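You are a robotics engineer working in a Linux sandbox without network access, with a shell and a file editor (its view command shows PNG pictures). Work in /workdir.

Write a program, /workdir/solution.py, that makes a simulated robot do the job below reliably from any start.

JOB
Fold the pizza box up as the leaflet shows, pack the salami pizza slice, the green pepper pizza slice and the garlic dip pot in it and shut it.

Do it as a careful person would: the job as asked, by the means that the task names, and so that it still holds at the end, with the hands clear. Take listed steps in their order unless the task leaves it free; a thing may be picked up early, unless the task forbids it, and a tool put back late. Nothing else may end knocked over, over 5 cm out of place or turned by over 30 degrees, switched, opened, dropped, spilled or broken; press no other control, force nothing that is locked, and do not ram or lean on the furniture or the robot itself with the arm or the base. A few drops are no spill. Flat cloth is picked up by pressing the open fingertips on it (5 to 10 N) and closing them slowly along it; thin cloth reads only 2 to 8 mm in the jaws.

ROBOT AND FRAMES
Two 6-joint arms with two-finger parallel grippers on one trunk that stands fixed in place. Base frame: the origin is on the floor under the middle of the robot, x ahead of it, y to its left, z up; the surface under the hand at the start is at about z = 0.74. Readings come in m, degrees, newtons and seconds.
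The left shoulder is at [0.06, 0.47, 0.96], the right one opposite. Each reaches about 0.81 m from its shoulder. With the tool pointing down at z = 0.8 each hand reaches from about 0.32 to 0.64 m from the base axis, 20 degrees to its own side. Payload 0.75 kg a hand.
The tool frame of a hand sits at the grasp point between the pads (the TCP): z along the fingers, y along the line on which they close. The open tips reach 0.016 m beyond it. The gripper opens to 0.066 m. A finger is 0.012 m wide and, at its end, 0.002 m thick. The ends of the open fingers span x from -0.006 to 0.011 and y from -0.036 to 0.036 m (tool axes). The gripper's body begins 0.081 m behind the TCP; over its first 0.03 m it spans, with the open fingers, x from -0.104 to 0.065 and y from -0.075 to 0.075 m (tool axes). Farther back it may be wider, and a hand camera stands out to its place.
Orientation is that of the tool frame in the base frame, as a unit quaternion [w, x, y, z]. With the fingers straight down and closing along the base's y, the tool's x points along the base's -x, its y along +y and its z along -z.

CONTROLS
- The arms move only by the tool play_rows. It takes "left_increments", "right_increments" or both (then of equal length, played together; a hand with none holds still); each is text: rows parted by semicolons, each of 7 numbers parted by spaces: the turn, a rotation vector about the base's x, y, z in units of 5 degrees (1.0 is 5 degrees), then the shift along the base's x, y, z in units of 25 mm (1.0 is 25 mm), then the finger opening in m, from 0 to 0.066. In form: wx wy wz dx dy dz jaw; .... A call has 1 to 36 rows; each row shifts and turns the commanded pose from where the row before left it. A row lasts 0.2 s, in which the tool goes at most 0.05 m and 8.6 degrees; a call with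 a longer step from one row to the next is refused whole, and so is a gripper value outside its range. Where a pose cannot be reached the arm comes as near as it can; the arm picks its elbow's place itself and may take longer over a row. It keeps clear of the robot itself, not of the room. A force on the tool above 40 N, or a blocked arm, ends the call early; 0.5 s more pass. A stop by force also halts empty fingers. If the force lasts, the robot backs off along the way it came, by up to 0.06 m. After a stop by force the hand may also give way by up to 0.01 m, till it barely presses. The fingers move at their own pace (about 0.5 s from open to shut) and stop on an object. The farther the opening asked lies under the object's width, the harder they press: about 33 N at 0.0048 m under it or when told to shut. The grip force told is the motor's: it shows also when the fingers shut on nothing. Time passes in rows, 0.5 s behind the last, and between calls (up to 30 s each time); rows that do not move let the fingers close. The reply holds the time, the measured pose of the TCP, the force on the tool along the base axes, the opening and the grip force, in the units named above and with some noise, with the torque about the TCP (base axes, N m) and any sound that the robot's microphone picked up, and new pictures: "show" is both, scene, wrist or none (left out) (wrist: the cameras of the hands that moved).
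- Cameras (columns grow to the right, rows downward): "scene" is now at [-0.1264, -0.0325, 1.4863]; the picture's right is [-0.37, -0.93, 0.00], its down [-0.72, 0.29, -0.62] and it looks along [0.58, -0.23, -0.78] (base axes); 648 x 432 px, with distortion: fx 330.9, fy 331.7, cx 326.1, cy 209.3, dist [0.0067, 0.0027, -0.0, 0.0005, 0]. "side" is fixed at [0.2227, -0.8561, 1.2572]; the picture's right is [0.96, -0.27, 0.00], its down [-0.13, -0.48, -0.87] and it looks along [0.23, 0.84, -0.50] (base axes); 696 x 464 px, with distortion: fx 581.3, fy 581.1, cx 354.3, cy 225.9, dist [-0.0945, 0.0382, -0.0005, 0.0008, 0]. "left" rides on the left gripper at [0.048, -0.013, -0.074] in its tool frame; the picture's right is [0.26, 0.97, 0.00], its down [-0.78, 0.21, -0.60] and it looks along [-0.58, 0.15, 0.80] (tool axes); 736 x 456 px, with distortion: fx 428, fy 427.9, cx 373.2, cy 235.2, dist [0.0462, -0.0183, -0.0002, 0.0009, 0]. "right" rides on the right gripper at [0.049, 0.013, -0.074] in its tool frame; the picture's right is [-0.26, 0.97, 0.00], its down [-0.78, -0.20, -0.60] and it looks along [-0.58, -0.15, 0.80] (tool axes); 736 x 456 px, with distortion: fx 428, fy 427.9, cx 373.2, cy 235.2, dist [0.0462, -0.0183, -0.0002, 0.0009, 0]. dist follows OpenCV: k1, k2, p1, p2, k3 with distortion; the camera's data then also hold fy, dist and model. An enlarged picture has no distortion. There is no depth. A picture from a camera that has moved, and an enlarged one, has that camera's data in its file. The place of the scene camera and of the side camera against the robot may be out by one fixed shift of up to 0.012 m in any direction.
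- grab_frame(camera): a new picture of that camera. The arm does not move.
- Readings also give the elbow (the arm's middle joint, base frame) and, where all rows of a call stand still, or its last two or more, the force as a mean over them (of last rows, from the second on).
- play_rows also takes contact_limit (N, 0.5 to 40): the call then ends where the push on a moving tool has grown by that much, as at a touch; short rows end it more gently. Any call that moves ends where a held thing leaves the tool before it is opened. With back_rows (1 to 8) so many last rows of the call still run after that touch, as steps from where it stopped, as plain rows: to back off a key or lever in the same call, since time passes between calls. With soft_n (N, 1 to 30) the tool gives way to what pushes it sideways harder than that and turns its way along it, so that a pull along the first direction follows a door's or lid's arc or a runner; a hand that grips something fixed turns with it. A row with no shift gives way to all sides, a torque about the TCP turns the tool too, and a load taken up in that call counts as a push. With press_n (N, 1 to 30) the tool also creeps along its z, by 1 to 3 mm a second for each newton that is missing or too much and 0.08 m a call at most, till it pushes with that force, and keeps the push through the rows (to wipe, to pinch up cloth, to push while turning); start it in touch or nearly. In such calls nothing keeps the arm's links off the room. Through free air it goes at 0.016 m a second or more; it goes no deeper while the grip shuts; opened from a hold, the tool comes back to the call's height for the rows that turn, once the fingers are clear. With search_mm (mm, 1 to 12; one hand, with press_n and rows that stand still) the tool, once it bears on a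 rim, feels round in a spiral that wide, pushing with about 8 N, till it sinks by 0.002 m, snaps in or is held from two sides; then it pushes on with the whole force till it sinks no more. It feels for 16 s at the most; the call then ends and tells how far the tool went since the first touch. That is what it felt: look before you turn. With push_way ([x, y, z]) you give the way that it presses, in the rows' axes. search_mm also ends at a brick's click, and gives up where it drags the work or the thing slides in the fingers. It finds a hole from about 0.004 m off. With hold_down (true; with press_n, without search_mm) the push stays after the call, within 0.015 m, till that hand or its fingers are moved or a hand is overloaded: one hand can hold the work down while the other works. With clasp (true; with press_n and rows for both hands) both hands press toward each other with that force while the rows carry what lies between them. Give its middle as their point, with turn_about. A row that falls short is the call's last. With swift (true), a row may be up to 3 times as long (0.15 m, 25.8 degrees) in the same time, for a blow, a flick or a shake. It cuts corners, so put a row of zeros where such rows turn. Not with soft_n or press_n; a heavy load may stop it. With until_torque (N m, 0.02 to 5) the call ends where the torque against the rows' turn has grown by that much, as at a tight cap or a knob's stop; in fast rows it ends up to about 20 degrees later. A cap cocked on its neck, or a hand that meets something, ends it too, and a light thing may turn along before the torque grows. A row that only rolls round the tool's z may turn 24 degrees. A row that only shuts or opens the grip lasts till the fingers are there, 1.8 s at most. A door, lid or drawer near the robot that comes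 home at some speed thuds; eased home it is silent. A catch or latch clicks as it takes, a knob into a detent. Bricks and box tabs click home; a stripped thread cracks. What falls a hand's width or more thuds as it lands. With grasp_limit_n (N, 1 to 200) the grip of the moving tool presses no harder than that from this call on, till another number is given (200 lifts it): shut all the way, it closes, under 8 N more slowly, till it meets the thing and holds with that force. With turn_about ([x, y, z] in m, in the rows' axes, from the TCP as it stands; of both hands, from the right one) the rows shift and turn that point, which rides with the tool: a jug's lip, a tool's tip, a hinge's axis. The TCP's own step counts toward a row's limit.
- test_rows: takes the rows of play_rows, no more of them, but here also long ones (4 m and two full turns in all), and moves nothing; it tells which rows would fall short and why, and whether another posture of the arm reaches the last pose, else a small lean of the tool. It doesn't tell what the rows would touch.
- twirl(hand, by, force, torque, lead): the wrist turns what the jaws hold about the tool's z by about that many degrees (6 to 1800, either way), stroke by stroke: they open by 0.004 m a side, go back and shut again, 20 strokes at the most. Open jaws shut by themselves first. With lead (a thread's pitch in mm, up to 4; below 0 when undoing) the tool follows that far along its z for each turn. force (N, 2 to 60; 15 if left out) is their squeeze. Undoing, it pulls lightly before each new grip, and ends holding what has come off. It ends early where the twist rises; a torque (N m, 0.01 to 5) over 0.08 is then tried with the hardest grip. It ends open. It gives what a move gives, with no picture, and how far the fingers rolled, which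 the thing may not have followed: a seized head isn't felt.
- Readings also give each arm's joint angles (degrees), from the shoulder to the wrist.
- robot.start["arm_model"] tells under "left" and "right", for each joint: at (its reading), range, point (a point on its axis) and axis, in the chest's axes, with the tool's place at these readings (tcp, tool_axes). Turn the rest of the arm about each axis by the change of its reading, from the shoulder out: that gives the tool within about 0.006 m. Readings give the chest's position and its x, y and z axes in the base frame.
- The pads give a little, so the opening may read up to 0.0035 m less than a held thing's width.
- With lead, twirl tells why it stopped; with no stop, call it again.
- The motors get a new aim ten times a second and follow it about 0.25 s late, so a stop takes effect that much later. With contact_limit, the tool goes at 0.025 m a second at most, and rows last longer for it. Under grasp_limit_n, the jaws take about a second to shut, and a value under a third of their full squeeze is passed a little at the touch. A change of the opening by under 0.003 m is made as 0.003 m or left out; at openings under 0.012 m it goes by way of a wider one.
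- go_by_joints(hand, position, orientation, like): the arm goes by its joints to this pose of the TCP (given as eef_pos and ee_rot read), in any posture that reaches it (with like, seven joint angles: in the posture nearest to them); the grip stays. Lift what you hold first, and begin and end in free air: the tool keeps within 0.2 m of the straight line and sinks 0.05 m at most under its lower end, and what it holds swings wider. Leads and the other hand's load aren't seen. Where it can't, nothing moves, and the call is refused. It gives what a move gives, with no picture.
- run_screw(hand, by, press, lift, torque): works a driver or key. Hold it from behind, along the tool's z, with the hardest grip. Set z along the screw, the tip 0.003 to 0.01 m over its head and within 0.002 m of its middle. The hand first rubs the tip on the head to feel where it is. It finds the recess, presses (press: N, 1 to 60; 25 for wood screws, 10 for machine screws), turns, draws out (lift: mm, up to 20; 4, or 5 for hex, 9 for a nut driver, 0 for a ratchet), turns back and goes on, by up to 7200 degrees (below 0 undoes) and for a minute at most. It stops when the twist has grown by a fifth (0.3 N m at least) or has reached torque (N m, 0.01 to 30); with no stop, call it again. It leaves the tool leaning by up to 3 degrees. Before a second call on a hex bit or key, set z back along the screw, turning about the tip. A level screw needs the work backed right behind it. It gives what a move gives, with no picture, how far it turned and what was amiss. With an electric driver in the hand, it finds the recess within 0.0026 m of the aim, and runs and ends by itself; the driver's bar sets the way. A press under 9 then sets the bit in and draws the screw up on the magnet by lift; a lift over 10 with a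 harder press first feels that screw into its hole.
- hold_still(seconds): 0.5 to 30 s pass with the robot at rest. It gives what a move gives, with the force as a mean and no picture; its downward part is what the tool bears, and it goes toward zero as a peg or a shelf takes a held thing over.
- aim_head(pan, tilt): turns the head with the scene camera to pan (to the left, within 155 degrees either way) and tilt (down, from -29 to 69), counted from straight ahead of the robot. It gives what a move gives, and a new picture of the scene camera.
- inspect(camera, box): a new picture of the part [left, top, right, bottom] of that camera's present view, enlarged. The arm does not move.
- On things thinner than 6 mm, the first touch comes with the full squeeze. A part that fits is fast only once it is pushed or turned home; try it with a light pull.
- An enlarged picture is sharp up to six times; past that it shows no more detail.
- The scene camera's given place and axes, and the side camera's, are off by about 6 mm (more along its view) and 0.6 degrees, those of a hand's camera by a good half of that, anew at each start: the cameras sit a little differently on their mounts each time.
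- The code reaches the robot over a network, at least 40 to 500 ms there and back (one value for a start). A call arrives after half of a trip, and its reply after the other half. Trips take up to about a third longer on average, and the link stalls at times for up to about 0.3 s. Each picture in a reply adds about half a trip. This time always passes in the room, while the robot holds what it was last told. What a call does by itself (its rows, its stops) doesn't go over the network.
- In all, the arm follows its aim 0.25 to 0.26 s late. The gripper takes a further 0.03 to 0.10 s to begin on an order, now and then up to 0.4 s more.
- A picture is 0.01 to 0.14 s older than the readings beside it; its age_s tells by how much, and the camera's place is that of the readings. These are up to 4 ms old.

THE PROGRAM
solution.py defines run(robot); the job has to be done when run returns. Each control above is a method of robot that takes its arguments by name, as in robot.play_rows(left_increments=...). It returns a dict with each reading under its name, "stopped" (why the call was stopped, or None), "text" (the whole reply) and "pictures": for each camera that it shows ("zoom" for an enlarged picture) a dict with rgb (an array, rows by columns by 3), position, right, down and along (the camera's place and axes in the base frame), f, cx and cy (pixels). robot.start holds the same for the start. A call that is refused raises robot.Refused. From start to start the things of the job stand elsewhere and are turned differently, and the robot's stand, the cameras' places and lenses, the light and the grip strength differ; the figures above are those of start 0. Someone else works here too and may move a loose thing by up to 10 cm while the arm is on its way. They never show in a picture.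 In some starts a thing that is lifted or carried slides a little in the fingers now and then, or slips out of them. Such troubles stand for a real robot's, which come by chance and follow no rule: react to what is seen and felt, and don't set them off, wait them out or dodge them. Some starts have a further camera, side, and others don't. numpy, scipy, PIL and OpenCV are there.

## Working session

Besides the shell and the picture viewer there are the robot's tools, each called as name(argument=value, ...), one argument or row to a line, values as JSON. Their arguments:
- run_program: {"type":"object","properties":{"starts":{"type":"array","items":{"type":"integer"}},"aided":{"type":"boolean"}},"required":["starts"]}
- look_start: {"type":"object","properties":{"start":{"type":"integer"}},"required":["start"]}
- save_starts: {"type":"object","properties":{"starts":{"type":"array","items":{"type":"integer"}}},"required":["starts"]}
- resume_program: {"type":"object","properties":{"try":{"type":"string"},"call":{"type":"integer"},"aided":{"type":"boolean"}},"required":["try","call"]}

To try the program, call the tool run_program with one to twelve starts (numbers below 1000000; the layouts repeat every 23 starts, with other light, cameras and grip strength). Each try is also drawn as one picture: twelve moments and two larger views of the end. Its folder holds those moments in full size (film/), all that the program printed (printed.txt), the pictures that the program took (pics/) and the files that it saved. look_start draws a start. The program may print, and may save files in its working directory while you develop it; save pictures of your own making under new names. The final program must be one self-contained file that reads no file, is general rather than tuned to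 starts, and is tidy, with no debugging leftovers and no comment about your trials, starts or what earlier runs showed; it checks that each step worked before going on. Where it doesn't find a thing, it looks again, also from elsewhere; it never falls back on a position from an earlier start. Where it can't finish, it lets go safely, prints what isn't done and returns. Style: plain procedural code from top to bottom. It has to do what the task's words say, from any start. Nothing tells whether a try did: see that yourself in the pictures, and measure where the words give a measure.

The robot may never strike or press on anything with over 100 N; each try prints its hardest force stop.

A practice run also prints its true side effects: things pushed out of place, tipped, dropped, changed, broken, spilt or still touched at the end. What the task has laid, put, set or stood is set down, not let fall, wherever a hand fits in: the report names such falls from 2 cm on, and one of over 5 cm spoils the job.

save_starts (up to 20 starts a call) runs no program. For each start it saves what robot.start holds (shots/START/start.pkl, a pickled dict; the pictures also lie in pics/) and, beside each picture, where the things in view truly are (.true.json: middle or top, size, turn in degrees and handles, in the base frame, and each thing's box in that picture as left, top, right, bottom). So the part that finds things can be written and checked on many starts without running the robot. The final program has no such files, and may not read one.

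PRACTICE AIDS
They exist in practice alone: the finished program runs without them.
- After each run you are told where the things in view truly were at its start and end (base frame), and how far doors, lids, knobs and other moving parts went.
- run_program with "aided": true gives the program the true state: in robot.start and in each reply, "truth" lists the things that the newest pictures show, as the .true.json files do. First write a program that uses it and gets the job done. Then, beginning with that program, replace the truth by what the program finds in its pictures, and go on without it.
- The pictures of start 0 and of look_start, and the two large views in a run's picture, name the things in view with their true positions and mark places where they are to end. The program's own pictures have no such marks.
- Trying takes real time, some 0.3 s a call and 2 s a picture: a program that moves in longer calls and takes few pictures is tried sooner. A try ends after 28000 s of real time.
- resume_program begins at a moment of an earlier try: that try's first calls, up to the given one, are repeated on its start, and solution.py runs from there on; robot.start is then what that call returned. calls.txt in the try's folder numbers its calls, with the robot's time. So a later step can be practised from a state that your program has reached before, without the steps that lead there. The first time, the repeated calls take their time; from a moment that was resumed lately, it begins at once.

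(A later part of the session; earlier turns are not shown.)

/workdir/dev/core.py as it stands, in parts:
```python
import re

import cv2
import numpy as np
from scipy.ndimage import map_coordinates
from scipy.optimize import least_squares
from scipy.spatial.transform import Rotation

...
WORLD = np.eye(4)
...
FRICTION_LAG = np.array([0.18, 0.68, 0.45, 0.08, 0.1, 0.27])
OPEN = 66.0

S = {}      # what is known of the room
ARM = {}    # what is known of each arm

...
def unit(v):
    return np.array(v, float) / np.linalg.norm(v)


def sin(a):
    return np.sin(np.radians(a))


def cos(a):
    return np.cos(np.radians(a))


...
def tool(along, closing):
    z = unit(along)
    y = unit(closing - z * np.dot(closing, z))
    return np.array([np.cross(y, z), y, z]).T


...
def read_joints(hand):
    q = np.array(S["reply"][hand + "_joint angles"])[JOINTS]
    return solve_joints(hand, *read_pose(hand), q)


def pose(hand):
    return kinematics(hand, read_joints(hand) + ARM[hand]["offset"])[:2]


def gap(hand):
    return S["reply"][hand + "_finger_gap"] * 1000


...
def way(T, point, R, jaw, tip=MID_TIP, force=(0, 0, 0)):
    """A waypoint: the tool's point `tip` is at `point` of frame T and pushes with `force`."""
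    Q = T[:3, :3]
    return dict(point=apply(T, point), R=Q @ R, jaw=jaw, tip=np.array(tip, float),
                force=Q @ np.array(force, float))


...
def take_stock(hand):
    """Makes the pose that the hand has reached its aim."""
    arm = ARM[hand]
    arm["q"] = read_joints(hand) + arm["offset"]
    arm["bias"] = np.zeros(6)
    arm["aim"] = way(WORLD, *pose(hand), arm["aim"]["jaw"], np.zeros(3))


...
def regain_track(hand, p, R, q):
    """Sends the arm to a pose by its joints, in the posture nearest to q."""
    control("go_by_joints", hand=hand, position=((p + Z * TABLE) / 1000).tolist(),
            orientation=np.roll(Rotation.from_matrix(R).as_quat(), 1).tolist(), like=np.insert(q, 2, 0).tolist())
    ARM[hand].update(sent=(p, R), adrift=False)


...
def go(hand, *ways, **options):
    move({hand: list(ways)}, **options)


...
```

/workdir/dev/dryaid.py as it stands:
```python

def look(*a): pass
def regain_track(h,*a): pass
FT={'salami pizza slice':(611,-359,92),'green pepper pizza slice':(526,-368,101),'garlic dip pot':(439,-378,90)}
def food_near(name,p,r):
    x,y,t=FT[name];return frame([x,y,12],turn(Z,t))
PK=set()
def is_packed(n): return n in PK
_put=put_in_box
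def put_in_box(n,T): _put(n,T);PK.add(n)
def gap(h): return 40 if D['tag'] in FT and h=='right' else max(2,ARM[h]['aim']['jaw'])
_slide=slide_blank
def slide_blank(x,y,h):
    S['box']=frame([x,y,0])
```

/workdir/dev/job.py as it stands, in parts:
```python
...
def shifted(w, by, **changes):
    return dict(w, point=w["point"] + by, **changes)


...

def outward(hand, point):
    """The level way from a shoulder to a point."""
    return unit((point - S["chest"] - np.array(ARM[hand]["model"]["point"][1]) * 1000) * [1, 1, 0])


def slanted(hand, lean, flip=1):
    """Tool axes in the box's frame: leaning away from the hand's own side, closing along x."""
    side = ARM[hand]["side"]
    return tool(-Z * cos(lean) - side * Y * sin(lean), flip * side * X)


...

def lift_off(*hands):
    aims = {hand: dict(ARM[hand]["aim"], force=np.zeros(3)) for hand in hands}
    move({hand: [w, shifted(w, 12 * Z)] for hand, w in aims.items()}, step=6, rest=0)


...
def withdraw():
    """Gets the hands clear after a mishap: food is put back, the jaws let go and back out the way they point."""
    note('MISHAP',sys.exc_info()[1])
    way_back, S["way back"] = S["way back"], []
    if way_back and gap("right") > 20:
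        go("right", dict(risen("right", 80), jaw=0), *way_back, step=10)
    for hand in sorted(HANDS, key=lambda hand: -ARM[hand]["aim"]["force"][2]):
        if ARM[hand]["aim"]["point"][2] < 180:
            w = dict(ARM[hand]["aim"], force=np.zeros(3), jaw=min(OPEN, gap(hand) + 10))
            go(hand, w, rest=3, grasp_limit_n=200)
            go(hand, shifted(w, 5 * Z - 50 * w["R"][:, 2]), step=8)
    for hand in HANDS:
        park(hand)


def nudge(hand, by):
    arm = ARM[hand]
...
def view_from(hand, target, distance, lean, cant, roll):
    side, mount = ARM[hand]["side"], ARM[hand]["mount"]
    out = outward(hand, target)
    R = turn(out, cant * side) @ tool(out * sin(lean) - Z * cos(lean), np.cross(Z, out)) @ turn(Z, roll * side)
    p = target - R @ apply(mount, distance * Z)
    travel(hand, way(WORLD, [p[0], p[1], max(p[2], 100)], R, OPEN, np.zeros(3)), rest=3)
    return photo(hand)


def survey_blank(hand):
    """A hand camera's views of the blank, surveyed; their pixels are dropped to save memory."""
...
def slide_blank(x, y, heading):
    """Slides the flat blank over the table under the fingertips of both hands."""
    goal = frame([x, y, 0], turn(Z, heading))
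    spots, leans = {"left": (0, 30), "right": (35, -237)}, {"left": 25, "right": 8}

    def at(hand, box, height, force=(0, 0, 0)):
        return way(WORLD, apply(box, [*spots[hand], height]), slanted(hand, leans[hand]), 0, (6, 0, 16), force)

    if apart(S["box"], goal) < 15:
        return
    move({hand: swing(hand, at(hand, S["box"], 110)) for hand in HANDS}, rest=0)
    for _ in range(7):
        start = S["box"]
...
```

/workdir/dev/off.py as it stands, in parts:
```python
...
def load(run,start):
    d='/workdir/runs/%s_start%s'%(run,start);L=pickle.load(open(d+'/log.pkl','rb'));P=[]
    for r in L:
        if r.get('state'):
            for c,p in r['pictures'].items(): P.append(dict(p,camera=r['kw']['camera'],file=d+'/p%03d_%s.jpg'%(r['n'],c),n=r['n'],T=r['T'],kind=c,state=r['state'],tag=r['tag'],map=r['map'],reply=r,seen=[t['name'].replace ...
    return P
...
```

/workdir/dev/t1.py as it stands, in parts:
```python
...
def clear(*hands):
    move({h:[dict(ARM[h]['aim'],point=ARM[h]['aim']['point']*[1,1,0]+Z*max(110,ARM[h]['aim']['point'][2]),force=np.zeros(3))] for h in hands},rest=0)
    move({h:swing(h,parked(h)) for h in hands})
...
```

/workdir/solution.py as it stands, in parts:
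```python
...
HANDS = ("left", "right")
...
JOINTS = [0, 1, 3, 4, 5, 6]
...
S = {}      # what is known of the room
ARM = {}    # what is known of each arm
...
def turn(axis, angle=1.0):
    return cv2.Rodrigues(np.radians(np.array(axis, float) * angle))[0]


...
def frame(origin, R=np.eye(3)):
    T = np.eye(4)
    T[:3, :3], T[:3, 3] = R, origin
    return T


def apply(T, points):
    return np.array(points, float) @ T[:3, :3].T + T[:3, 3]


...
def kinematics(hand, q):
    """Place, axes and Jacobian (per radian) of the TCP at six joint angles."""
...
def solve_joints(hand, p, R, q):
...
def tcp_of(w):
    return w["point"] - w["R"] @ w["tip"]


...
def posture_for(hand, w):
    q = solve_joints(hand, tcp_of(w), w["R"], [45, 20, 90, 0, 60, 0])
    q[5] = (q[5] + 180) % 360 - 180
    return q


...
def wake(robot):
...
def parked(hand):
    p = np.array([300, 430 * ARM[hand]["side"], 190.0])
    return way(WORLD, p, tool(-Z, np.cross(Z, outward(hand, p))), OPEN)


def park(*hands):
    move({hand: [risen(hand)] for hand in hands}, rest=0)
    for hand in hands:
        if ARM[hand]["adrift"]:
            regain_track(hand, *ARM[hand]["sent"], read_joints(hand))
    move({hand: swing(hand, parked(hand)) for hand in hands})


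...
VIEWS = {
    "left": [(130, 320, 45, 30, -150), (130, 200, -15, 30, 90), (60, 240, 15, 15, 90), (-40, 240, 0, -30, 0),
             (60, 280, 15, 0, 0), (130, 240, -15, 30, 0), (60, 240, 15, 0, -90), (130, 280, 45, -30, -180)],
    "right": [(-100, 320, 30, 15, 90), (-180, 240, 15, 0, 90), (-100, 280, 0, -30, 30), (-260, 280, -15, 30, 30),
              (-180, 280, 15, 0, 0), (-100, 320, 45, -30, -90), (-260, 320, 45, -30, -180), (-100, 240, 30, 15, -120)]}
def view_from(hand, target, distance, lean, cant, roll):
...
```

View /workdir/runs/052_start89/film.png

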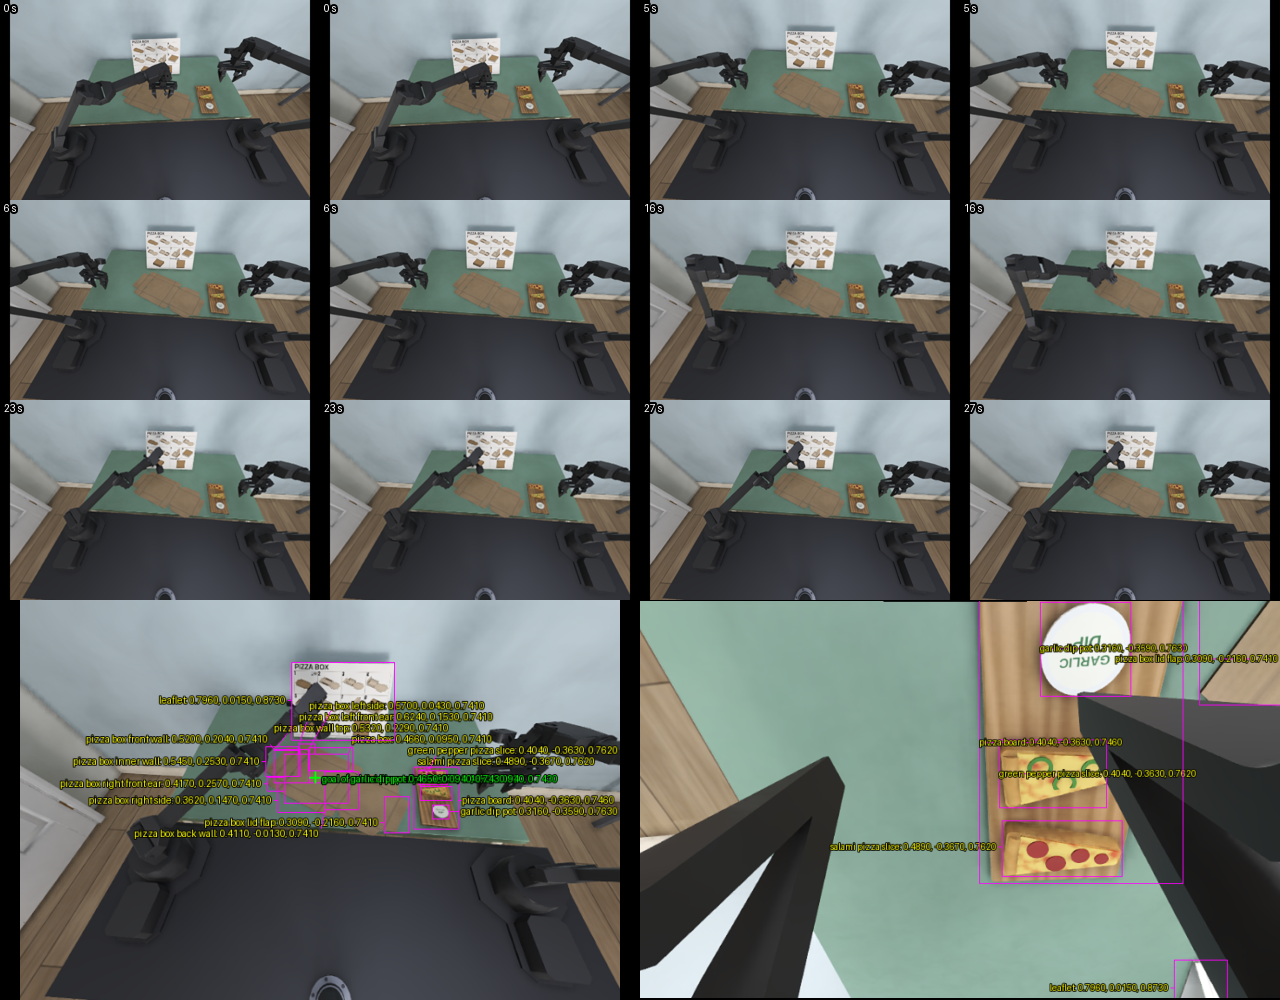

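```bash
cd /workdir/dev; sed -n 60,100p dry.py; cat > reach.py <<'E'
# planned joint angles of the calibration and the first slide for many places of the blank
import sys,pickle,itertools,numpy as np
g={};exec(open('/workdir/solution.py').read(),g);globals().update({k:v for k,v in g.items() if not k.startswith('__')})
np.set_printoptions(precision=0,suppress=True,linewidth=200)
class Rb: start=pickle.load(open('/workdir/shots/15/start.pkl','rb'))
wake(Rb);S['reply']=dict(Rb.start)
LOG=[]
def row_for(h,w):
    q=solve_joints(h,tcp_of(w),w['R'],ARM[h]['q']);ARM[h]['q']=q;ARM[h]['aim']=w
    p,R,_=kinematics(h,q);rg=np.array(ARM[h]['model']['range'])[JOINTS]
    LOG.append((h,q[2],np.linalg.norm(p-tcp_of(w)),np.min(np.r_[q-rg[:,0],rg[:,1]-q][[0,1,3,4,5,6,7,8,9,10,11]]),p,TAG[0],q));return ''
TAG=['']
g.update(row_for=row_for,control=lambda n,**k:dict(stopped=None,text=''),photo=lambda *a:None)
def home():
    for h in HANDS:
        w=parked(h);ARM[h].update(q=posture_for(h,w),aim=w,adrift=False)
def cal(x,y,t):
    home();LOG.clear();S['box']=frame([x,y,0],turn(Z,t))
    for h in HANDS:
        for k,(yy,*how) in enumerate(VIEWS[h]):
            TAG[0]='%s%d'%(h[0],k);view_from(h,apply(S['box'],yy*Y),*how)
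        TAG[0]='park';park(h)
def tell(b):
    e=min(LOG,key=lambda l:l[1]);m=max(LOG,key=lambda l:l[2]);l=min(LOG,key=lambda l:l[3]);x=max(LOG,key=lambda l:l[4][0])
    print(b,'elbow %d %s'%(e[1],e[5]),'miss %d %s'%(m[2],m[5]),'lim %d %s'%(l[3],l[5]),'xmax',x[4],x[5])
LAY=[(424,118,-17),(385,73,-17),(389,115,-27),(414,110,-36),(454,122,-21),(401,68,1),(406,94,-17),(444,115,-16),(429,85,13),(449,79,10),(390,70,-21),(470,112,-7),(424,88,-25),(392,131,1),(444,75,-8),(439,129,-26),(431,124,-2),(459,105,-8),(473,100,6),(397,115,-31),(449,140,-16),(466,95,-27),(425,127,-3)]
WIDE=list(itertools.product((375,485),(55,150),(-42,20)))
if __name__=='__main__':
    for b in LAY+WIDE: cal(*b);tell(b)
E
python3 reach.py; python3 -c "
import pickle;s=pickle.load(open('/workdir/shots/15/start.pkl','rb'));print(s['arm_model']['left']['range'],s['arm_model']['left']['point'],s['arm_model']['left']['tcp'])"
```

```text
    if (s or hh<15) and D.setdefault("np",[]).append(1) is None and len(D["np"])<(400 if VERB else 100): print(D['tag'],f.f_code.co_name,f.f_lineno-OFF,'hh %d'%hh,s)
    REC.clear();return dict(stopped=None,pictures={},text='')
OFF=open('/workdir/solution.py').read().split('# ------------------------------------------------------------ common moves')[0].count('\n');VERB='-v' in sys.argv
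exec(open('/workdir/dev/dryaid.py').read(),g);g.update(row_for=row_for,control=control,note=lambda *a:None,mark=lambda n:None,FROM=None);D['dry']=1
class Rb: start=st0
wake(Rb);S['box']=frame([431,124,0],turn(Z,-2));S['folds']={p:0 for p in PANELS}
if '-e' in sys.argv: exec(sys.argv[sys.argv.index('-e')+1],g)
else: g['STEPS'].pop(0);g['main']()
(424, 118, -17) elbow 69 l1 miss 0 r1 lim 23 r7 xmax [497. 360. 146.] l7
(385, 73, -17) elbow 72 l1 miss 0 r3 lim 14 r7 xmax [473. 309. 146.] l7
(389, 115, -27) elbow 72 l1 miss 0 r1 lim 20 r7 xmax [487. 347. 146.] l7
(414, 110, -36) elbow 52 l1 miss 0 l2 lim 17 l1 xmax [528. 332. 146.] l7
(454, 122, -21) elbow 55 l1 miss 0 l2 lim 18 l1 xmax [531. 362. 146.] l7
(401, 68, 1) elbow 79 l1 miss 0 l4 lim 17 r7 xmax [ 470. -325.  177.] r6
(406, 94, -17) elbow 70 l1 miss 0 r1 lim 19 r7 xmax [487. 333. 146.] l7
(444, 115, -16) elbow 62 l1 miss 0 r1 lim 22 l1 xmax [513. 358. 146.] l7
(429, 85, 13) elbow 64 r3 miss 0 r7 lim 25 r7 xmax [ 544. -306.  177.] r6
(449, 79, 10) elbow 64 r3 miss 0 l4 lim 25 r2 xmax [ 547. -316.  177.] r6
(390, 70, -21) elbow 67 l1 miss 0 r1 lim 14 r7 xmax [486. 304. 146.] l7
(470, 112, -7) elbow 58 r2 miss 0 r1 lim 21 r2 xmax [518. 359. 146.] l7
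(424, 88, -25) elbow 55 l1 miss 0 l2 lim 18 l1 xmax [520. 321. 146.] l7
(392, 131, 1) elbow 67 r2 miss 0 r1 lim 25 r7 xmax [ 476. -254.  177.] r6
(444, 75, -8) elbow 61 l1 miss 0 l5 lim 21 r7 xmax [505. 318. 146.] l7
(439, 129, -26) elbow 57 l1 miss 0 l2 lim 20 l1 xmax [526. 364. 146.] l7
(431, 124, -2) elbow 62 r2 miss 0 r1 lim 23 r2 xmax [ 496. -265.  177.] r6
(459, 105, -8) elbow 62 l1 miss 0 r1 lim 22 l1 xmax [512. 351. 146.] l7
(473, 100, 6) elbow 55 r2 miss 0 r7 lim 19 r2 xmax [ 556. -296.  177.] r6
(397, 115, -31) elbow 65 l1 miss 0 r1 lim 20 r7 xmax [502. 343. 146.] l7
(449, 140, -16) elbow 57 r2 miss 0 r7 lim 21 r2 xmax [512. 384. 146.] l7
(466, 95, -27) elbow 29 l1 miss 0 l2 lim 5 l1 xmax [559. 328. 146.] l7
(425, 127, -3) elbow 63 r2 miss 0 r1 lim 24 r2 xmax [ 487. -260.  177.] r6
(375, 55, -42) elbow 45 l1 miss 0 l2 lim 10 r7 xmax [515. 262. 146.] l7
(375, 55, 20) elbow 75 r3 miss 0 l4 lim 17 r7 xmax [ 519. -327.  177.] r6
(375, 150, -42) elbow 68 r2 miss 0 r1 lim 24 r7 xmax [496. 364. 146.] l7
(375, 150, 20) elbow 52 r3 miss 0 l7 lim 20 r2 xmax [ 538. -223.  177.] r6
(485, 55, -42) elbow 2 l2 miss 1189 l5 lim -1970 l6 xmax [612. 267. 146.] l7
(485, 55, 20) elbow 27 r3 miss 0 r3 lim 10 r3 xmax [ 614. -332.  177.] r6
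(485, 150, -42) elbow 11 l1 miss 21 l1 lim -2 l1 xmax [595. 367. 146.] l7
(485, 150, 20) elbow 2 park miss 973 park lim -2687 park xmax [ 632. -231.  177.] r6
[[-175.0, 175.0], [-104.0, 70.0], [0.0, 0.0], [2.0, 178.0], [-175.0, 175.0], [-105.0, 126.0], [-175.0, 175.0]] [[0.06, 0.47, -0.048], [0.06, 0.47, 0.0], [0.06, 0.47, 0.0], [0.18, 0.2973, 0.2221], [0.2942, 0.1331, 0.2225], [0.3512, 0.0509, 0.2228], [0.3496, 0.053, 0.118]] [0.3481, 0.0549, 0.0231]
```

```bash
cd /workdir/dev; cp job.py job_d.py.bak; cp core.py core_d.py.bak; cp ../solution.py solution_052.py.bak
python3 - <<'E'
def sub(s,a,b):
    assert s.count(a)==1,a; return s.replace(a,b)
j=open('job.py').read()
j=sub(j,'''def outward(hand, point):
    """The level way from a shoulder to a point."""
    return unit((point - S["chest"] - np.array(ARM[hand]["model"]["point"][1]) * 1000) * [1, 1, 0])
''','''def shoulder(hand):
    return S["chest"] + np.array(ARM[hand]["model"]["point"][1]) * 1000


def outward(hand, point):
    """The level way from a shoulder to a point."""
    return unit((point - shoulder(hand)) * [1, 1, 0])
''')
j=sub(j,'''def lift_off(*hands):''','''def park_by_joints(hand):
    """Parks a hand from free air; unlike rows, this also works with the arm stretched."""
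    w = parked(hand)
    regain_track(hand, tcp_of(w), w["R"], posture_for(hand, w))
    take_stock(hand)


def lift_off(*hands):''')
j=sub(j,'''        if ARM[hand]["aim"]["point"][2] < 180:
            w = dict(ARM[hand]["aim"], force=np.zeros(3), jaw=min(OPEN, gap(hand) + 10))
            go(hand, w, rest=3, grasp_limit_n=200)
            go(hand, shifted(w, 5 * Z - 50 * w["R"][:, 2]), step=8)
''','''        height, elbow = ARM[hand]["aim"]["point"][2], read_joints(hand)[2]
        if elbow < 35 and height > 80:
            park_by_joints(hand)
        elif height < 180:
            w = dict(ARM[hand]["aim"], force=np.zeros(3), jaw=min(OPEN, gap(hand) + 10))
            with suppress(Mishap):
                go(hand, w, rest=3, grasp_limit_n=200)
                go(hand, shifted(w, 5 * Z - 50 * w["R"][:, 2]), step=8)
''')
j=sub(j,'''    p = target - R @ apply(mount, distance * Z)
''','''    p = target - R @ apply(mount, distance * Z)
    to_wrist = p - HAND_LENGTH * R[:, 2] - shoulder(hand)
    p -= unit(to_wrist) * max(0, np.linalg.norm(to_wrist) - EASY_REACH)
''')
j=sub(j,'''    for hand in HANDS:
        w = parked(hand)
        regain_track(hand, tcp_of(w), w["R"], posture_for(hand, w))
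        take_stock(hand)
    for pan''','''    for hand in HANDS:
        park_by_joints(hand)
    for pan''')
j=sub(j,'''        for hand in HANDS:
            pictures += survey_blank(hand)
''','''        try:
            pictures += survey_blank("left") + survey_blank("right")
        except Mishap:
            withdraw()
            continue
''')
open('job.py','w').write(j)
c=open('core.py').read()
c=sub(c,'import re\n','import re\nfrom contextlib import suppress\n')
c=sub(c,'OPEN = 66.0\n','OPEN = 66.0\nHAND_LENGTH = 200.0     # from the wrist to the TCP\nEASY_REACH = 530.0      # from the shoulder to the wrist, with the elbow well bent\n')
open('core.py','w').write(c)
E
python3 finalize.py; grep -c least_squares ../solution.py; python3 reach.py | awk 'NR==4||NR==13||NR==19||NR>21'
cat > reach2.py <<'E'
from reach import *
print('slide: elbow at the first touch')
for b in LAY+WIDE:
    home();LOG.clear();box=frame([b[0],b[1],0],turn(Z,b[2]));o=[]
    for h,sp,ln in (('left',(0,30),25),('right',(35,-237),8)):
        for z in(110,3):
            w=way(WORLD,apply(box,[*sp,z]),slanted(h,ln),0,(6,0,16));o.append(int(posture_for(h,w)[2]))
    if min(o)<55: print(b,o)
print('food')
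for x in (520,560,600,627,640,660,680):
    o=[]
    for y,hd in((-400,75),(-350,95),(-420,62),(-300,90)):
        T=frame([x,y,12],turn(Z,hd))
        o.append([int(posture_for('right',way(T,[-6,0,11+u],tool(X*sin(22)-Z*cos(22),Y),66,[1,0,10]))[2]) for u in (0,78)])
    print(x,o)
E
python3 reach2.py
python3 - <<'E'
# jumps of things between two calls in the aided logs
import pickle,glob,numpy as np
n=0
for f in sorted(glob.glob('/workdir/runs/0[345]*/log.pkl')):
    try: L=pickle.load(open(f,'rb'))
    except Exception: continue
    last={}
    if not any('truth' in r for r in L): continue
    n+=1
    for r in L:
        for t in r.get('truth',[]):
            nm=t['name']
            if nm in('pizza box','pizza board','salami pizza slice','green pepper pizza slice','garlic dip pot'):
                c=np.array(t['centre'])*1000
                if nm in last and nm!='pizza box' and last[nm][1]<-250 and c[1]<-200 and abs(c[2]-last[nm][2])<13 and np.linalg.norm(c-last[nm])>15 and c[2]<766: print(f[14:-8],r['n'],r['tag'],nm,last[nm].round(),c.round())
                last[nm]=c
print(n,'aided logs')
E
```

```text
unused globals set()
undefined set()
long [] lines 1536
1
(414, 110, -36) elbow 69 l5 miss 0 r1 lim 21 r7 xmax [528. 332. 146.] l7
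(424, 88, -25) elbow 69 l1 miss 0 r1 lim 19 r7 xmax [520. 321. 146.] l7
(473, 100, 6) elbow 69 r7 miss 0 l5 lim 26 l1 xmax [ 556. -296.  177.] r6
(466, 95, -27) elbow 69 l5 miss 0 r1 lim 24 r7 xmax [559. 328. 146.] l7
(425, 127, -3) elbow 69 r7 miss 0 r1 lim 26 r7 xmax [ 487. -260.  177.] r6
(375, 55, -42) elbow 69 l5 miss 0 r1 lim 10 r7 xmax [515. 262. 146.] l7
(375, 55, 20) elbow 75 r3 miss 0 l4 lim 17 r7 xmax [ 519. -327.  177.] r6
(375, 150, -42) elbow 69 r2 miss 0 r1 lim 24 r7 xmax [496. 364. 146.] l7
(375, 150, 20) elbow 69 r3 miss 0 l7 lim 26 r7 xmax [ 538. -223.  177.] r6
(485, 55, -42) elbow 68 l6 miss 0 r1 lim 19 l0 xmax [612. 267. 146.] l7
(485, 55, 20) elbow 69 r3 miss 0 l5 lim 25 l1 xmax [ 614. -332.  177.] r6
(485, 150, -42) elbow 69 park miss 0 r1 lim 25 l1 xmax [595. 367. 146.] l7
(485, 150, 20) elbow 68 r2 miss 0 park lim 25 r7 xmax [ 632. -231.  177.] r6
slide: elbow at the first touch
(473, 100, 6) [83, 85, 46, 52]
(375, 150, 20) [113, 116, 40, 46]
(485, 55, 20) [72, 75, 26, 2]
(485, 150, 20) [89, 91, 22, 22]
food
520 [[98, 96], [89, 87], [103, 101], [90, 88]]
560 [[86, 84], [77, 75], [91, 90], [77, 75]]
600 [[73, 71], [61, 59], [79, 77], [62, 59]]
627 [[62, 60], [47, 44], [69, 67], [48, 45]]
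640 [[56, 54], [38, 34], [64, 62], [40, 36]]
660 [[45, 42], [14, 2], [55, 52], [11, 18]]
680 [[28, 21], [3, 25], [43, 40], [22, 22]]Traceback (most recent call last):
  File "<stdin>", line 15, in <module>
KeyError: 'tag'
```

```bash
cd /workdir/dev; python3 - <<'E'
import pickle,glob,numpy as np
n=0
for f in sorted(glob.glob('/workdir/runs/*/log.pkl')):
    try: L=pickle.load(open(f,'rb'))
    except Exception: continue
    last={}
    if not any(isinstance(r,dict) and 'truth' in r for r in L): continue
    n+=1
    for r in L:
        for t in r.get('truth',[]):
            nm=t['name']
            if nm in('pizza box','pizza board','salami pizza slice','green pepper pizza slice','garlic dip pot'):
                c=np.array(t['centre'])*1000
                if nm in last:
                    d=np.linalg.norm(c-last[nm][0])
                    food=nm!='pizza box' and last[nm][0][1]<-250 and c[1]<-200 and d>12 and c[2]<765
                    box=nm=='pizza box' and d>25 and min(min(r['left_eef_pos'][2],r['right_eef_pos'][2]),last[nm][1])>0.80 and r['n']-last[nm][2]<=2 if 'left_eef_pos' in r else False
                    if food or box: print(f[14:-8],r['n'],r.get('tag'),nm,last[nm][0].round(),c.round(),t['yaw'])
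                last[nm]=(c,min(r['left_eef_pos'][2],r['right_eef_pos'][2]) if 'left_eef_pos' in r else 0,r['n'])
print(n,'aided logs')
E
```

```text
Traceback (most recent call last):
  File "<stdin>", line 19, in <module>
KeyError: 'n'
```

```bash
cd /workdir/dev; python3 - <<'E' | tail -40
import pickle,glob,numpy as np
n=0
for f in sorted(glob.glob('/workdir/runs/*/log.pkl')):
    try: L=pickle.load(open(f,'rb'))
    except Exception: continue
    last={}
    if not any(isinstance(r,dict) and 'truth' in r for r in L): continue
    n+=1
    for k,r in enumerate(L):
        if 'left_eef_pos' not in r: continue
        low=min(r['left_eef_pos'][2],r['right_eef_pos'][2])
        for t in r.get('truth',[]):
            nm=t['name']
            if nm in('pizza box','pizza board','salami pizza slice','green pepper pizza slice','garlic dip pot') and 'centre' in t:
                c=np.array(t['centre'])*1000
                if nm in last:
                    p,l0,k0=last[nm];d=np.linalg.norm(c-p)
                    lows=min(min(x['left_eef_pos'][2],x['right_eef_pos'][2]) for x in L[k0:k+1] if 'left_eef_pos' in x)
                    food=nm!='pizza box' and p[1]<-250 and c[1]<-200 and d>12 and c[2]<765
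                    box=nm=='pizza box' and d>15 and lows>0.80
                    if food or box: print(f[14:-8],k+1,r.get('tag'),nm,p.round(),c.round(),t.get('yaw'),round(lows,3))
                last[nm]=(c,low,k)
print(n,'aided logs')
E
```

```text
044_start40 107 trials green pepper pizza slice [ 486. -395.  823.] [ 483. -394.  763.] 106.0 0.771
044_start40 124 trials salami pizza slice [ 566. -377.  819.] [ 565. -376.  762.] 97.0 0.777
044_start40 140 trials green pepper pizza slice [ 484. -394.  823.] [ 482. -393.  764.] 106.0 0.774
044_start40 155 trials salami pizza slice [ 564. -375.  822.] [ 563. -375.  763.] 96.0 0.773
044_start40 171 trials green pepper pizza slice [ 482. -393.  816.] [ 481. -392.  763.] 106.0 0.774
044_start40 186 trials salami pizza slice [ 562. -374.  823.] [ 561. -374.  763.] 95.0 0.772
044_start40 203 trials green pepper pizza slice [ 481. -393.  823.] [ 480. -394.  763.] 104.0 0.773
044_start40 220 trials salami pizza slice [ 561. -373.  818.] [ 561. -373.  762.] 95.0 0.776
044_start40 238 trials green pepper pizza slice [ 482. -393.  820.] [ 481. -393.  762.] 105.0 0.775
044_start40 254 trials salami pizza slice [ 563. -373.  824.] [ 559. -372.  763.] 95.0 0.772
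044_start40 272 trials green pepper pizza slice [ 484. -392.  820.] [ 481. -392.  762.] 105.0 0.776
044_start40 288 trials salami pizza slice [ 562. -372.  822.] [ 559. -371.  763.] 95.0 0.776
044_start40 304 trials green pepper pizza slice [ 482. -391.  821.] [ 480. -391.  763.] 105.0 0.774
044_start40 319 trials salami pizza slice [ 559. -370.  821.] [ 558. -370.  764.] 95.0 0.774
044_start40 335 trials green pepper pizza slice [ 482. -391.  821.] [ 479. -390.  762.] 106.0 0.774
044_start40 350 trials salami pizza slice [ 557. -370.  820.] [ 556. -368.  763.] 96.0 0.774
044_start40 368 trials green pepper pizza slice [ 479. -391.  824.] [ 476. -390.  763.] 107.0 0.774
044_start5 58 trials salami pizza slice [ 546. -424.  820.] [ 545. -424.  763.] 62.0 0.772
044_start5 73 trials green pepper pizza slice [ 466. -390.  820.] [ 466. -390.  762.] 72.0 0.772
044_start5 88 trials salami pizza slice [ 544. -423.  820.] [ 543. -423.  762.] 62.0 0.771
044_start5 103 trials green pepper pizza slice [ 464. -391.  821.] [ 465. -391.  762.] 73.0 0.772
044_start5 120 trials salami pizza slice [ 542. -422.  818.] [ 544. -422.  762.] 63.0 0.771
044_start5 135 trials green pepper pizza slice [ 465. -391.  821.] [ 465. -391.  762.] 72.0 0.772
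044_start5 151 trials salami pizza slice [ 542. -422.  817.] [ 544. -422.  762.] 63.0 0.772
044_start5 169 trials green pepper pizza slice [ 465. -391.  819.] [ 465. -391.  762.] 71.0 0.772
044_start5 185 trials salami pizza slice [ 542. -422.  816.] [ 542. -421.  762.] 64.0 0.771
044_start5 203 trials green pepper pizza slice [ 464. -392.  817.] [ 464. -392.  762.] 72.0 0.772
044_start5 221 trials salami pizza slice [ 539. -421.  817.] [ 541. -421.  762.] 65.0 0.771
044_start5 237 trials green pepper pizza slice [ 463. -391.  819.] [ 464. -392.  762.] 72.0 0.771
044_start5 253 trials salami pizza slice [ 541. -423.  817.] [ 542. -423.  762.] 64.0 0.772
044_start5 270 trials green pepper pizza slice [ 463. -392.  820.] [ 463. -393.  762.] 72.0 0.771
044_start5 288 trials salami pizza slice [ 541. -424.  816.] [ 542. -424.  762.] 64.0 0.772
044_start5 305 trials green pepper pizza slice [ 463. -392.  818.] [ 463. -392.  762.] 72.0 0.771
044_start5 321 trials salami pizza slice [ 542. -423.  818.] [ 541. -423.  762.] 65.0 0.771
044_start5 338 trials green pepper pizza slice [ 463. -393.  819.] [ 464. -393.  762.] 72.0 0.772
044_start5 356 trials salami pizza slice [ 540. -422.  817.] [ 542. -422.  762.] 65.0 0.771
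044_start5 374 trials green pepper pizza slice [ 466. -393.  821.] [ 464. -392.  762.] 73.0 0.771
050_start59 482 green pepper pizza slice green pepper pizza slice [ 453. -417.  762.] [ 540. -407.  762.] 96.0 0.801
050_start65 514 garlic dip pot garlic dip pot [ 387. -362.  763.] [ 448. -371.  763.] -105.0 0.798
76 aided logs
```

```bash
cd /workdir/dev; python3 - <<'E' | tail -25
import pickle,glob,numpy as np
for f in sorted(glob.glob('/workdir/runs/*/log.pkl')):
    try: L=pickle.load(open(f,'rb'))
    except Exception: continue
    last={}
    for k,r in enumerate(L):
        if not isinstance(r,dict) or 'left_eef_pos' not in r: continue
        for t in r.get('truth',[]):
            nm=t['name']
            if nm in('pizza box','pizza board','salami pizza slice','green pepper pizza slice','garlic dip pot') and 'centre' in t:
                c=np.array(t['centre'])*1000
                if nm in last:
                    p,k0=last[nm];d=np.linalg.norm(c-p)
                    lows=min(min(x['left_eef_pos'][2],x['right_eef_pos'][2]) for x in L[k0:k+1] if 'left_eef_pos' in x)
                    food=nm!='pizza box' and p[1]<-250 and c[1]<-200 and d>12 and c[2]<766 and p[2]<766
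                    box=nm=='pizza box' and d>15 and lows>0.80
                    if food or box: print(f[14:-8],k+1,nm,p.round(),c.round(),t.get('yaw'),round(lows,3))
                last[nm]=(c,k)
E
```

```text
038_start12 62 garlic dip pot [ 328. -379.  763.] [ 344. -405.  763.] -86.0 0.819
039_start12 447 garlic dip pot [ 329. -379.  763.] [ 411. -348.  763.] -86.0 0.806
039_start12 497 pizza box [347. 101. 741.] [344.  84. 741.] 174.0 0.816
039_start21 470 garlic dip pot [ 327. -388.  763.] [ 386. -399.  763.] -80.0 0.81
039_start7 522 pizza box [347.  99. 741.] [344.  81. 741.] 175.0 0.815
039_start9 517 pizza box [353. 100. 741.] [351.  85. 741.] 173.0 0.816
050_start59 482 green pepper pizza slice [ 453. -417.  762.] [ 540. -407.  762.] 96.0 0.801
050_start65 514 garlic dip pot [ 387. -362.  763.] [ 448. -371.  763.] -105.0 0.798
```

```bash
cd /workdir/dev; python3 - <<'E'
def sub(s,a,b):
    assert s.count(a)==1,a; return s.replace(a,b)
c=open('core.py').read()
c=sub(c,'from scipy.optimize import least_squares\n','')
c=sub(c,'EASY_REACH = 530.0','EASY_REACH = 545.0')
open('core.py','w').write(c)
j=open('job.py').read()
j=sub(j,'''    spots, leans = {"left": (0, 30), "right": (35, -237)}, {"left": 25, "right": 8}
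''','''    # The farther off the lid lies, the nearer its near edge the right hand presses.
    across = np.clip(490 - apply(S["box"], -237 * Y)[0], -55, 35)
    spots, leans = {"left": (0, 30), "right": (across, -237)}, {"left": 25, "right": 8}
''')
open('job.py','w').write(j)
s=open('reach2.py').read().replace("('right',(35,-237),8)","('right',(np.clip(490-apply(box,-237*Y)[0],-55,35),-237),8)").replace('<55: print','<64: print')
open('reach2.py','w').write(s)
E
python3 finalize.py; python3 reach2.py | sed '/food/,$d'; python3 reach.py | awk '{print $5}' | sort -n | head -1
python3 - <<'E'
import ast
t=ast.parse(open('/workdir/solution.py').read())
imp={(a.asname or a.name) for n in t.body if isinstance(n,(ast.Import,ast.ImportFrom)) for a in n.names}
print('unused imports',imp-{x.id for x in ast.walk(t) if isinstance(x,ast.Name)})
E
cp ../solution.py final_candidate.py
cat >> ../solution.py <<'E'

EASY_REACH = 9999
STEPS = STEPS[:1]
_w = withdraw
def withdraw():
    print("withdraw from", read_joints("left").round(), ARM["left"]["aim"]["point"].round(), S["reply"]["left_ft_force"], S["reply"]["stopped"])
    _w()
    print("now at", pose("left")[0].round(), pose("right")[0].round())
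    globals()["EASY_REACH"] = 545.0
_a = agreement
def agreement(p, within=2):
    r = _a(p, within); print("%.2f" % r, end=" "); return r
E
```

```text
unused globals set()
undefined set()
long [] lines 1537
slide: elbow at the first touch
(375, 150, 20) [113, 116, 41, 47]
(485, 55, -42) [61, 64, 100, 103]
(485, 150, 20) [89, 91, 40, 47]
61
unused imports set()
```

run_program(
  starts=[89],
  aided=true,
)

```text
start 89: the program ran to its end; ended at 147 s after 56 calls; force stops 1, the hardest at 40 N; side effects: none; picture: runs/053_start89/film.png
truly, at the start (base frame, m): pizza box middle [0.466, 0.095, 0.741], turned 153.0 degrees; salami pizza slice middle [0.489, -0.367, 0.762], turned 82.0 degrees; pizza box inside top [0.465, 0.094, 0.743], turned 153.0 degrees; green pepper pizza slice middle [0.404, -0.363, 0.762], turned 91.0 degrees; garlic dip pot middle [0.316, -0.359, 0.763], turned -93.0 degrees; pizza box right back ear middle [0.308, 0.039, 0.741], turned to 0.0 degrees (shut 90.0, open 0.0); pizza box right lid wing middle [0.263, -0.072, 0.741], turned to 0.0 degrees (shut 90.0, open 0.0); pizza box back wall middle [0.411, -0.013, 0.741], turned to -0.0 degrees (shut 90.0, open 0.0); pizza box lid middle [0.359, -0.117, 0.741], turned to 0.0 degrees (shut 90.0, open 0.0); pizza box right side middle [0.362, 0.147, 0.741], turned to 0.0 degrees (shut 90.0, open 0.0); pizza box lid flap middle [0.309, -0.216, 0.741], turned to 0.0 degrees (shut 90.0, open 0.0); pizza box left lid wing middle [0.453, -0.167, 0.741], turned to 0.0 degrees (shut 90.0, open 0.0); pizza board middle [0.404, -0.363, 0.746], turned -93.0 degrees; pizza box left back ear middle [0.515, -0.065, 0.741], turned to 0.0 degrees (shut 90.0, open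 0.0); pizza box left side middle [0.57, 0.043, 0.741], turned to 0.0 degrees (shut 90.0, open 0.0); pizza box right front ear middle [0.417, 0.257, 0.741], turned to -0.0 degrees (shut 90.0, open 0.0)
truly, at the end (base frame, m): pizza box middle [0.466, 0.095, 0.741], turned 153.0 degrees; salami pizza slice middle [0.489, -0.367, 0.762], turned 82.0 degrees; pizza box inside top [0.465, 0.094, 0.743], turned 153.0 degrees; green pepper pizza slice middle [0.404, -0.363, 0.762], turned 91.0 degrees; garlic dip pot middle [0.316, -0.359, 0.763], turned -93.0 degrees; pizza board middle [0.404, -0.363, 0.746], turned -93.0 degrees; pizza box right front ear middle [0.417, 0.257, 0.741], turned to -0.0 degrees (shut 90.0, open 0.0); pizza box lid flap middle [0.309, -0.216, 0.741], turned to 0.0 degrees (shut 90.0, open 0.0); pizza box right side middle [0.362, 0.147, 0.741], turned to 0.0 degrees (shut 90.0, open 0.0); pizza box inner wall middle [0.545, 0.253, 0.741], turned to 0.0 degrees (shut 90.0, open 0.0); pizza box left lid wing middle [0.453, -0.167, 0.741], turned to 0.0 degrees (shut 90.0, open 0.0); pizza box wall top middle [0.532, 0.229, 0.741], turned to -0.0 degrees (shut 90.0, open 0.0); pizza box front wall middle [0.52, 0.204, 0.741], turned to -0.0 degrees (shut 90.0, open 0.0); pizza box lid middle [0.359, -0.117, 0.741], turned to 0.0 degrees (shut 90.0, open 0.0); pizza box right lid wing middle [0.263, -0.072, 0.741], turned to 0.0 degrees (shut 90.0, open 0.0); pizza box right back ear middle [0.308, 0.039, 0.741], turned to 0.0 degrees (shut 90.0, open 0.0)
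truly, parts that move: pizza box right back ear turns from 90 (shut) to 0 (open) degrees: 0 at the start, 0 to 0 on the way, 0 at the end; pizza box right lid wing turns from 90 (shut) to 0 (open) degrees: 0 at the start, 0 to 0 on the way, 0 at the end; pizza box back wall turns from 90 (shut) to 0 (open) degrees: -0 at the start, -0 to -0 on the way, -0 at the end; pizza box lid turns from 90 (shut) to 0 (open) degrees: 0 at the start, 0 to 0 on the way, 0 at the end; pizza box right side turns from 90 (shut) to 0 (open) degrees: 0 at the start, 0 to 0 on the way, 0 at the end; pizza box lid flap turns from 90 (shut) to 0 (open) degrees: 0 at the start, 0 to 0 on the way, 0 at the end; pizza box left lid wing turns from 90 (shut) to 0 (open) degrees: 0 at the start, 0 to 0 on the way, 0 at the end; pizza box left back ear turns from 90 (shut) to 0 (open) degrees: 0 at the start, 0 to 0 on the way, 0 at the end
0.93 withdraw from [ 41.  65.  23. -34. 105. -92.] [550. 195. 138.] [0.1, 1.1, -2.7] stopped in row 21 (left hand): the force on the tool passed its limit at 40 N (the readings are from after the stop); the commanded pose is now the measured one
now at [300. 429. 208.] [ 303. -429.  210.]
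0.93 0.92 1.00 0.84 0.94 0.97 0.98 1.00 0.99 1.00 0.95 0.90 0.94 0.94 0.90 1.00 0.92 0.97 0.92 The box is folded, packed and shut.
```

```bash
cd /workdir; cp dev/final_candidate.py solution.py; tail -3 solution.py
```

```text
                print("The hands could not be moved clear.")
            return
    print("The box is folded, packed and shut.")
```

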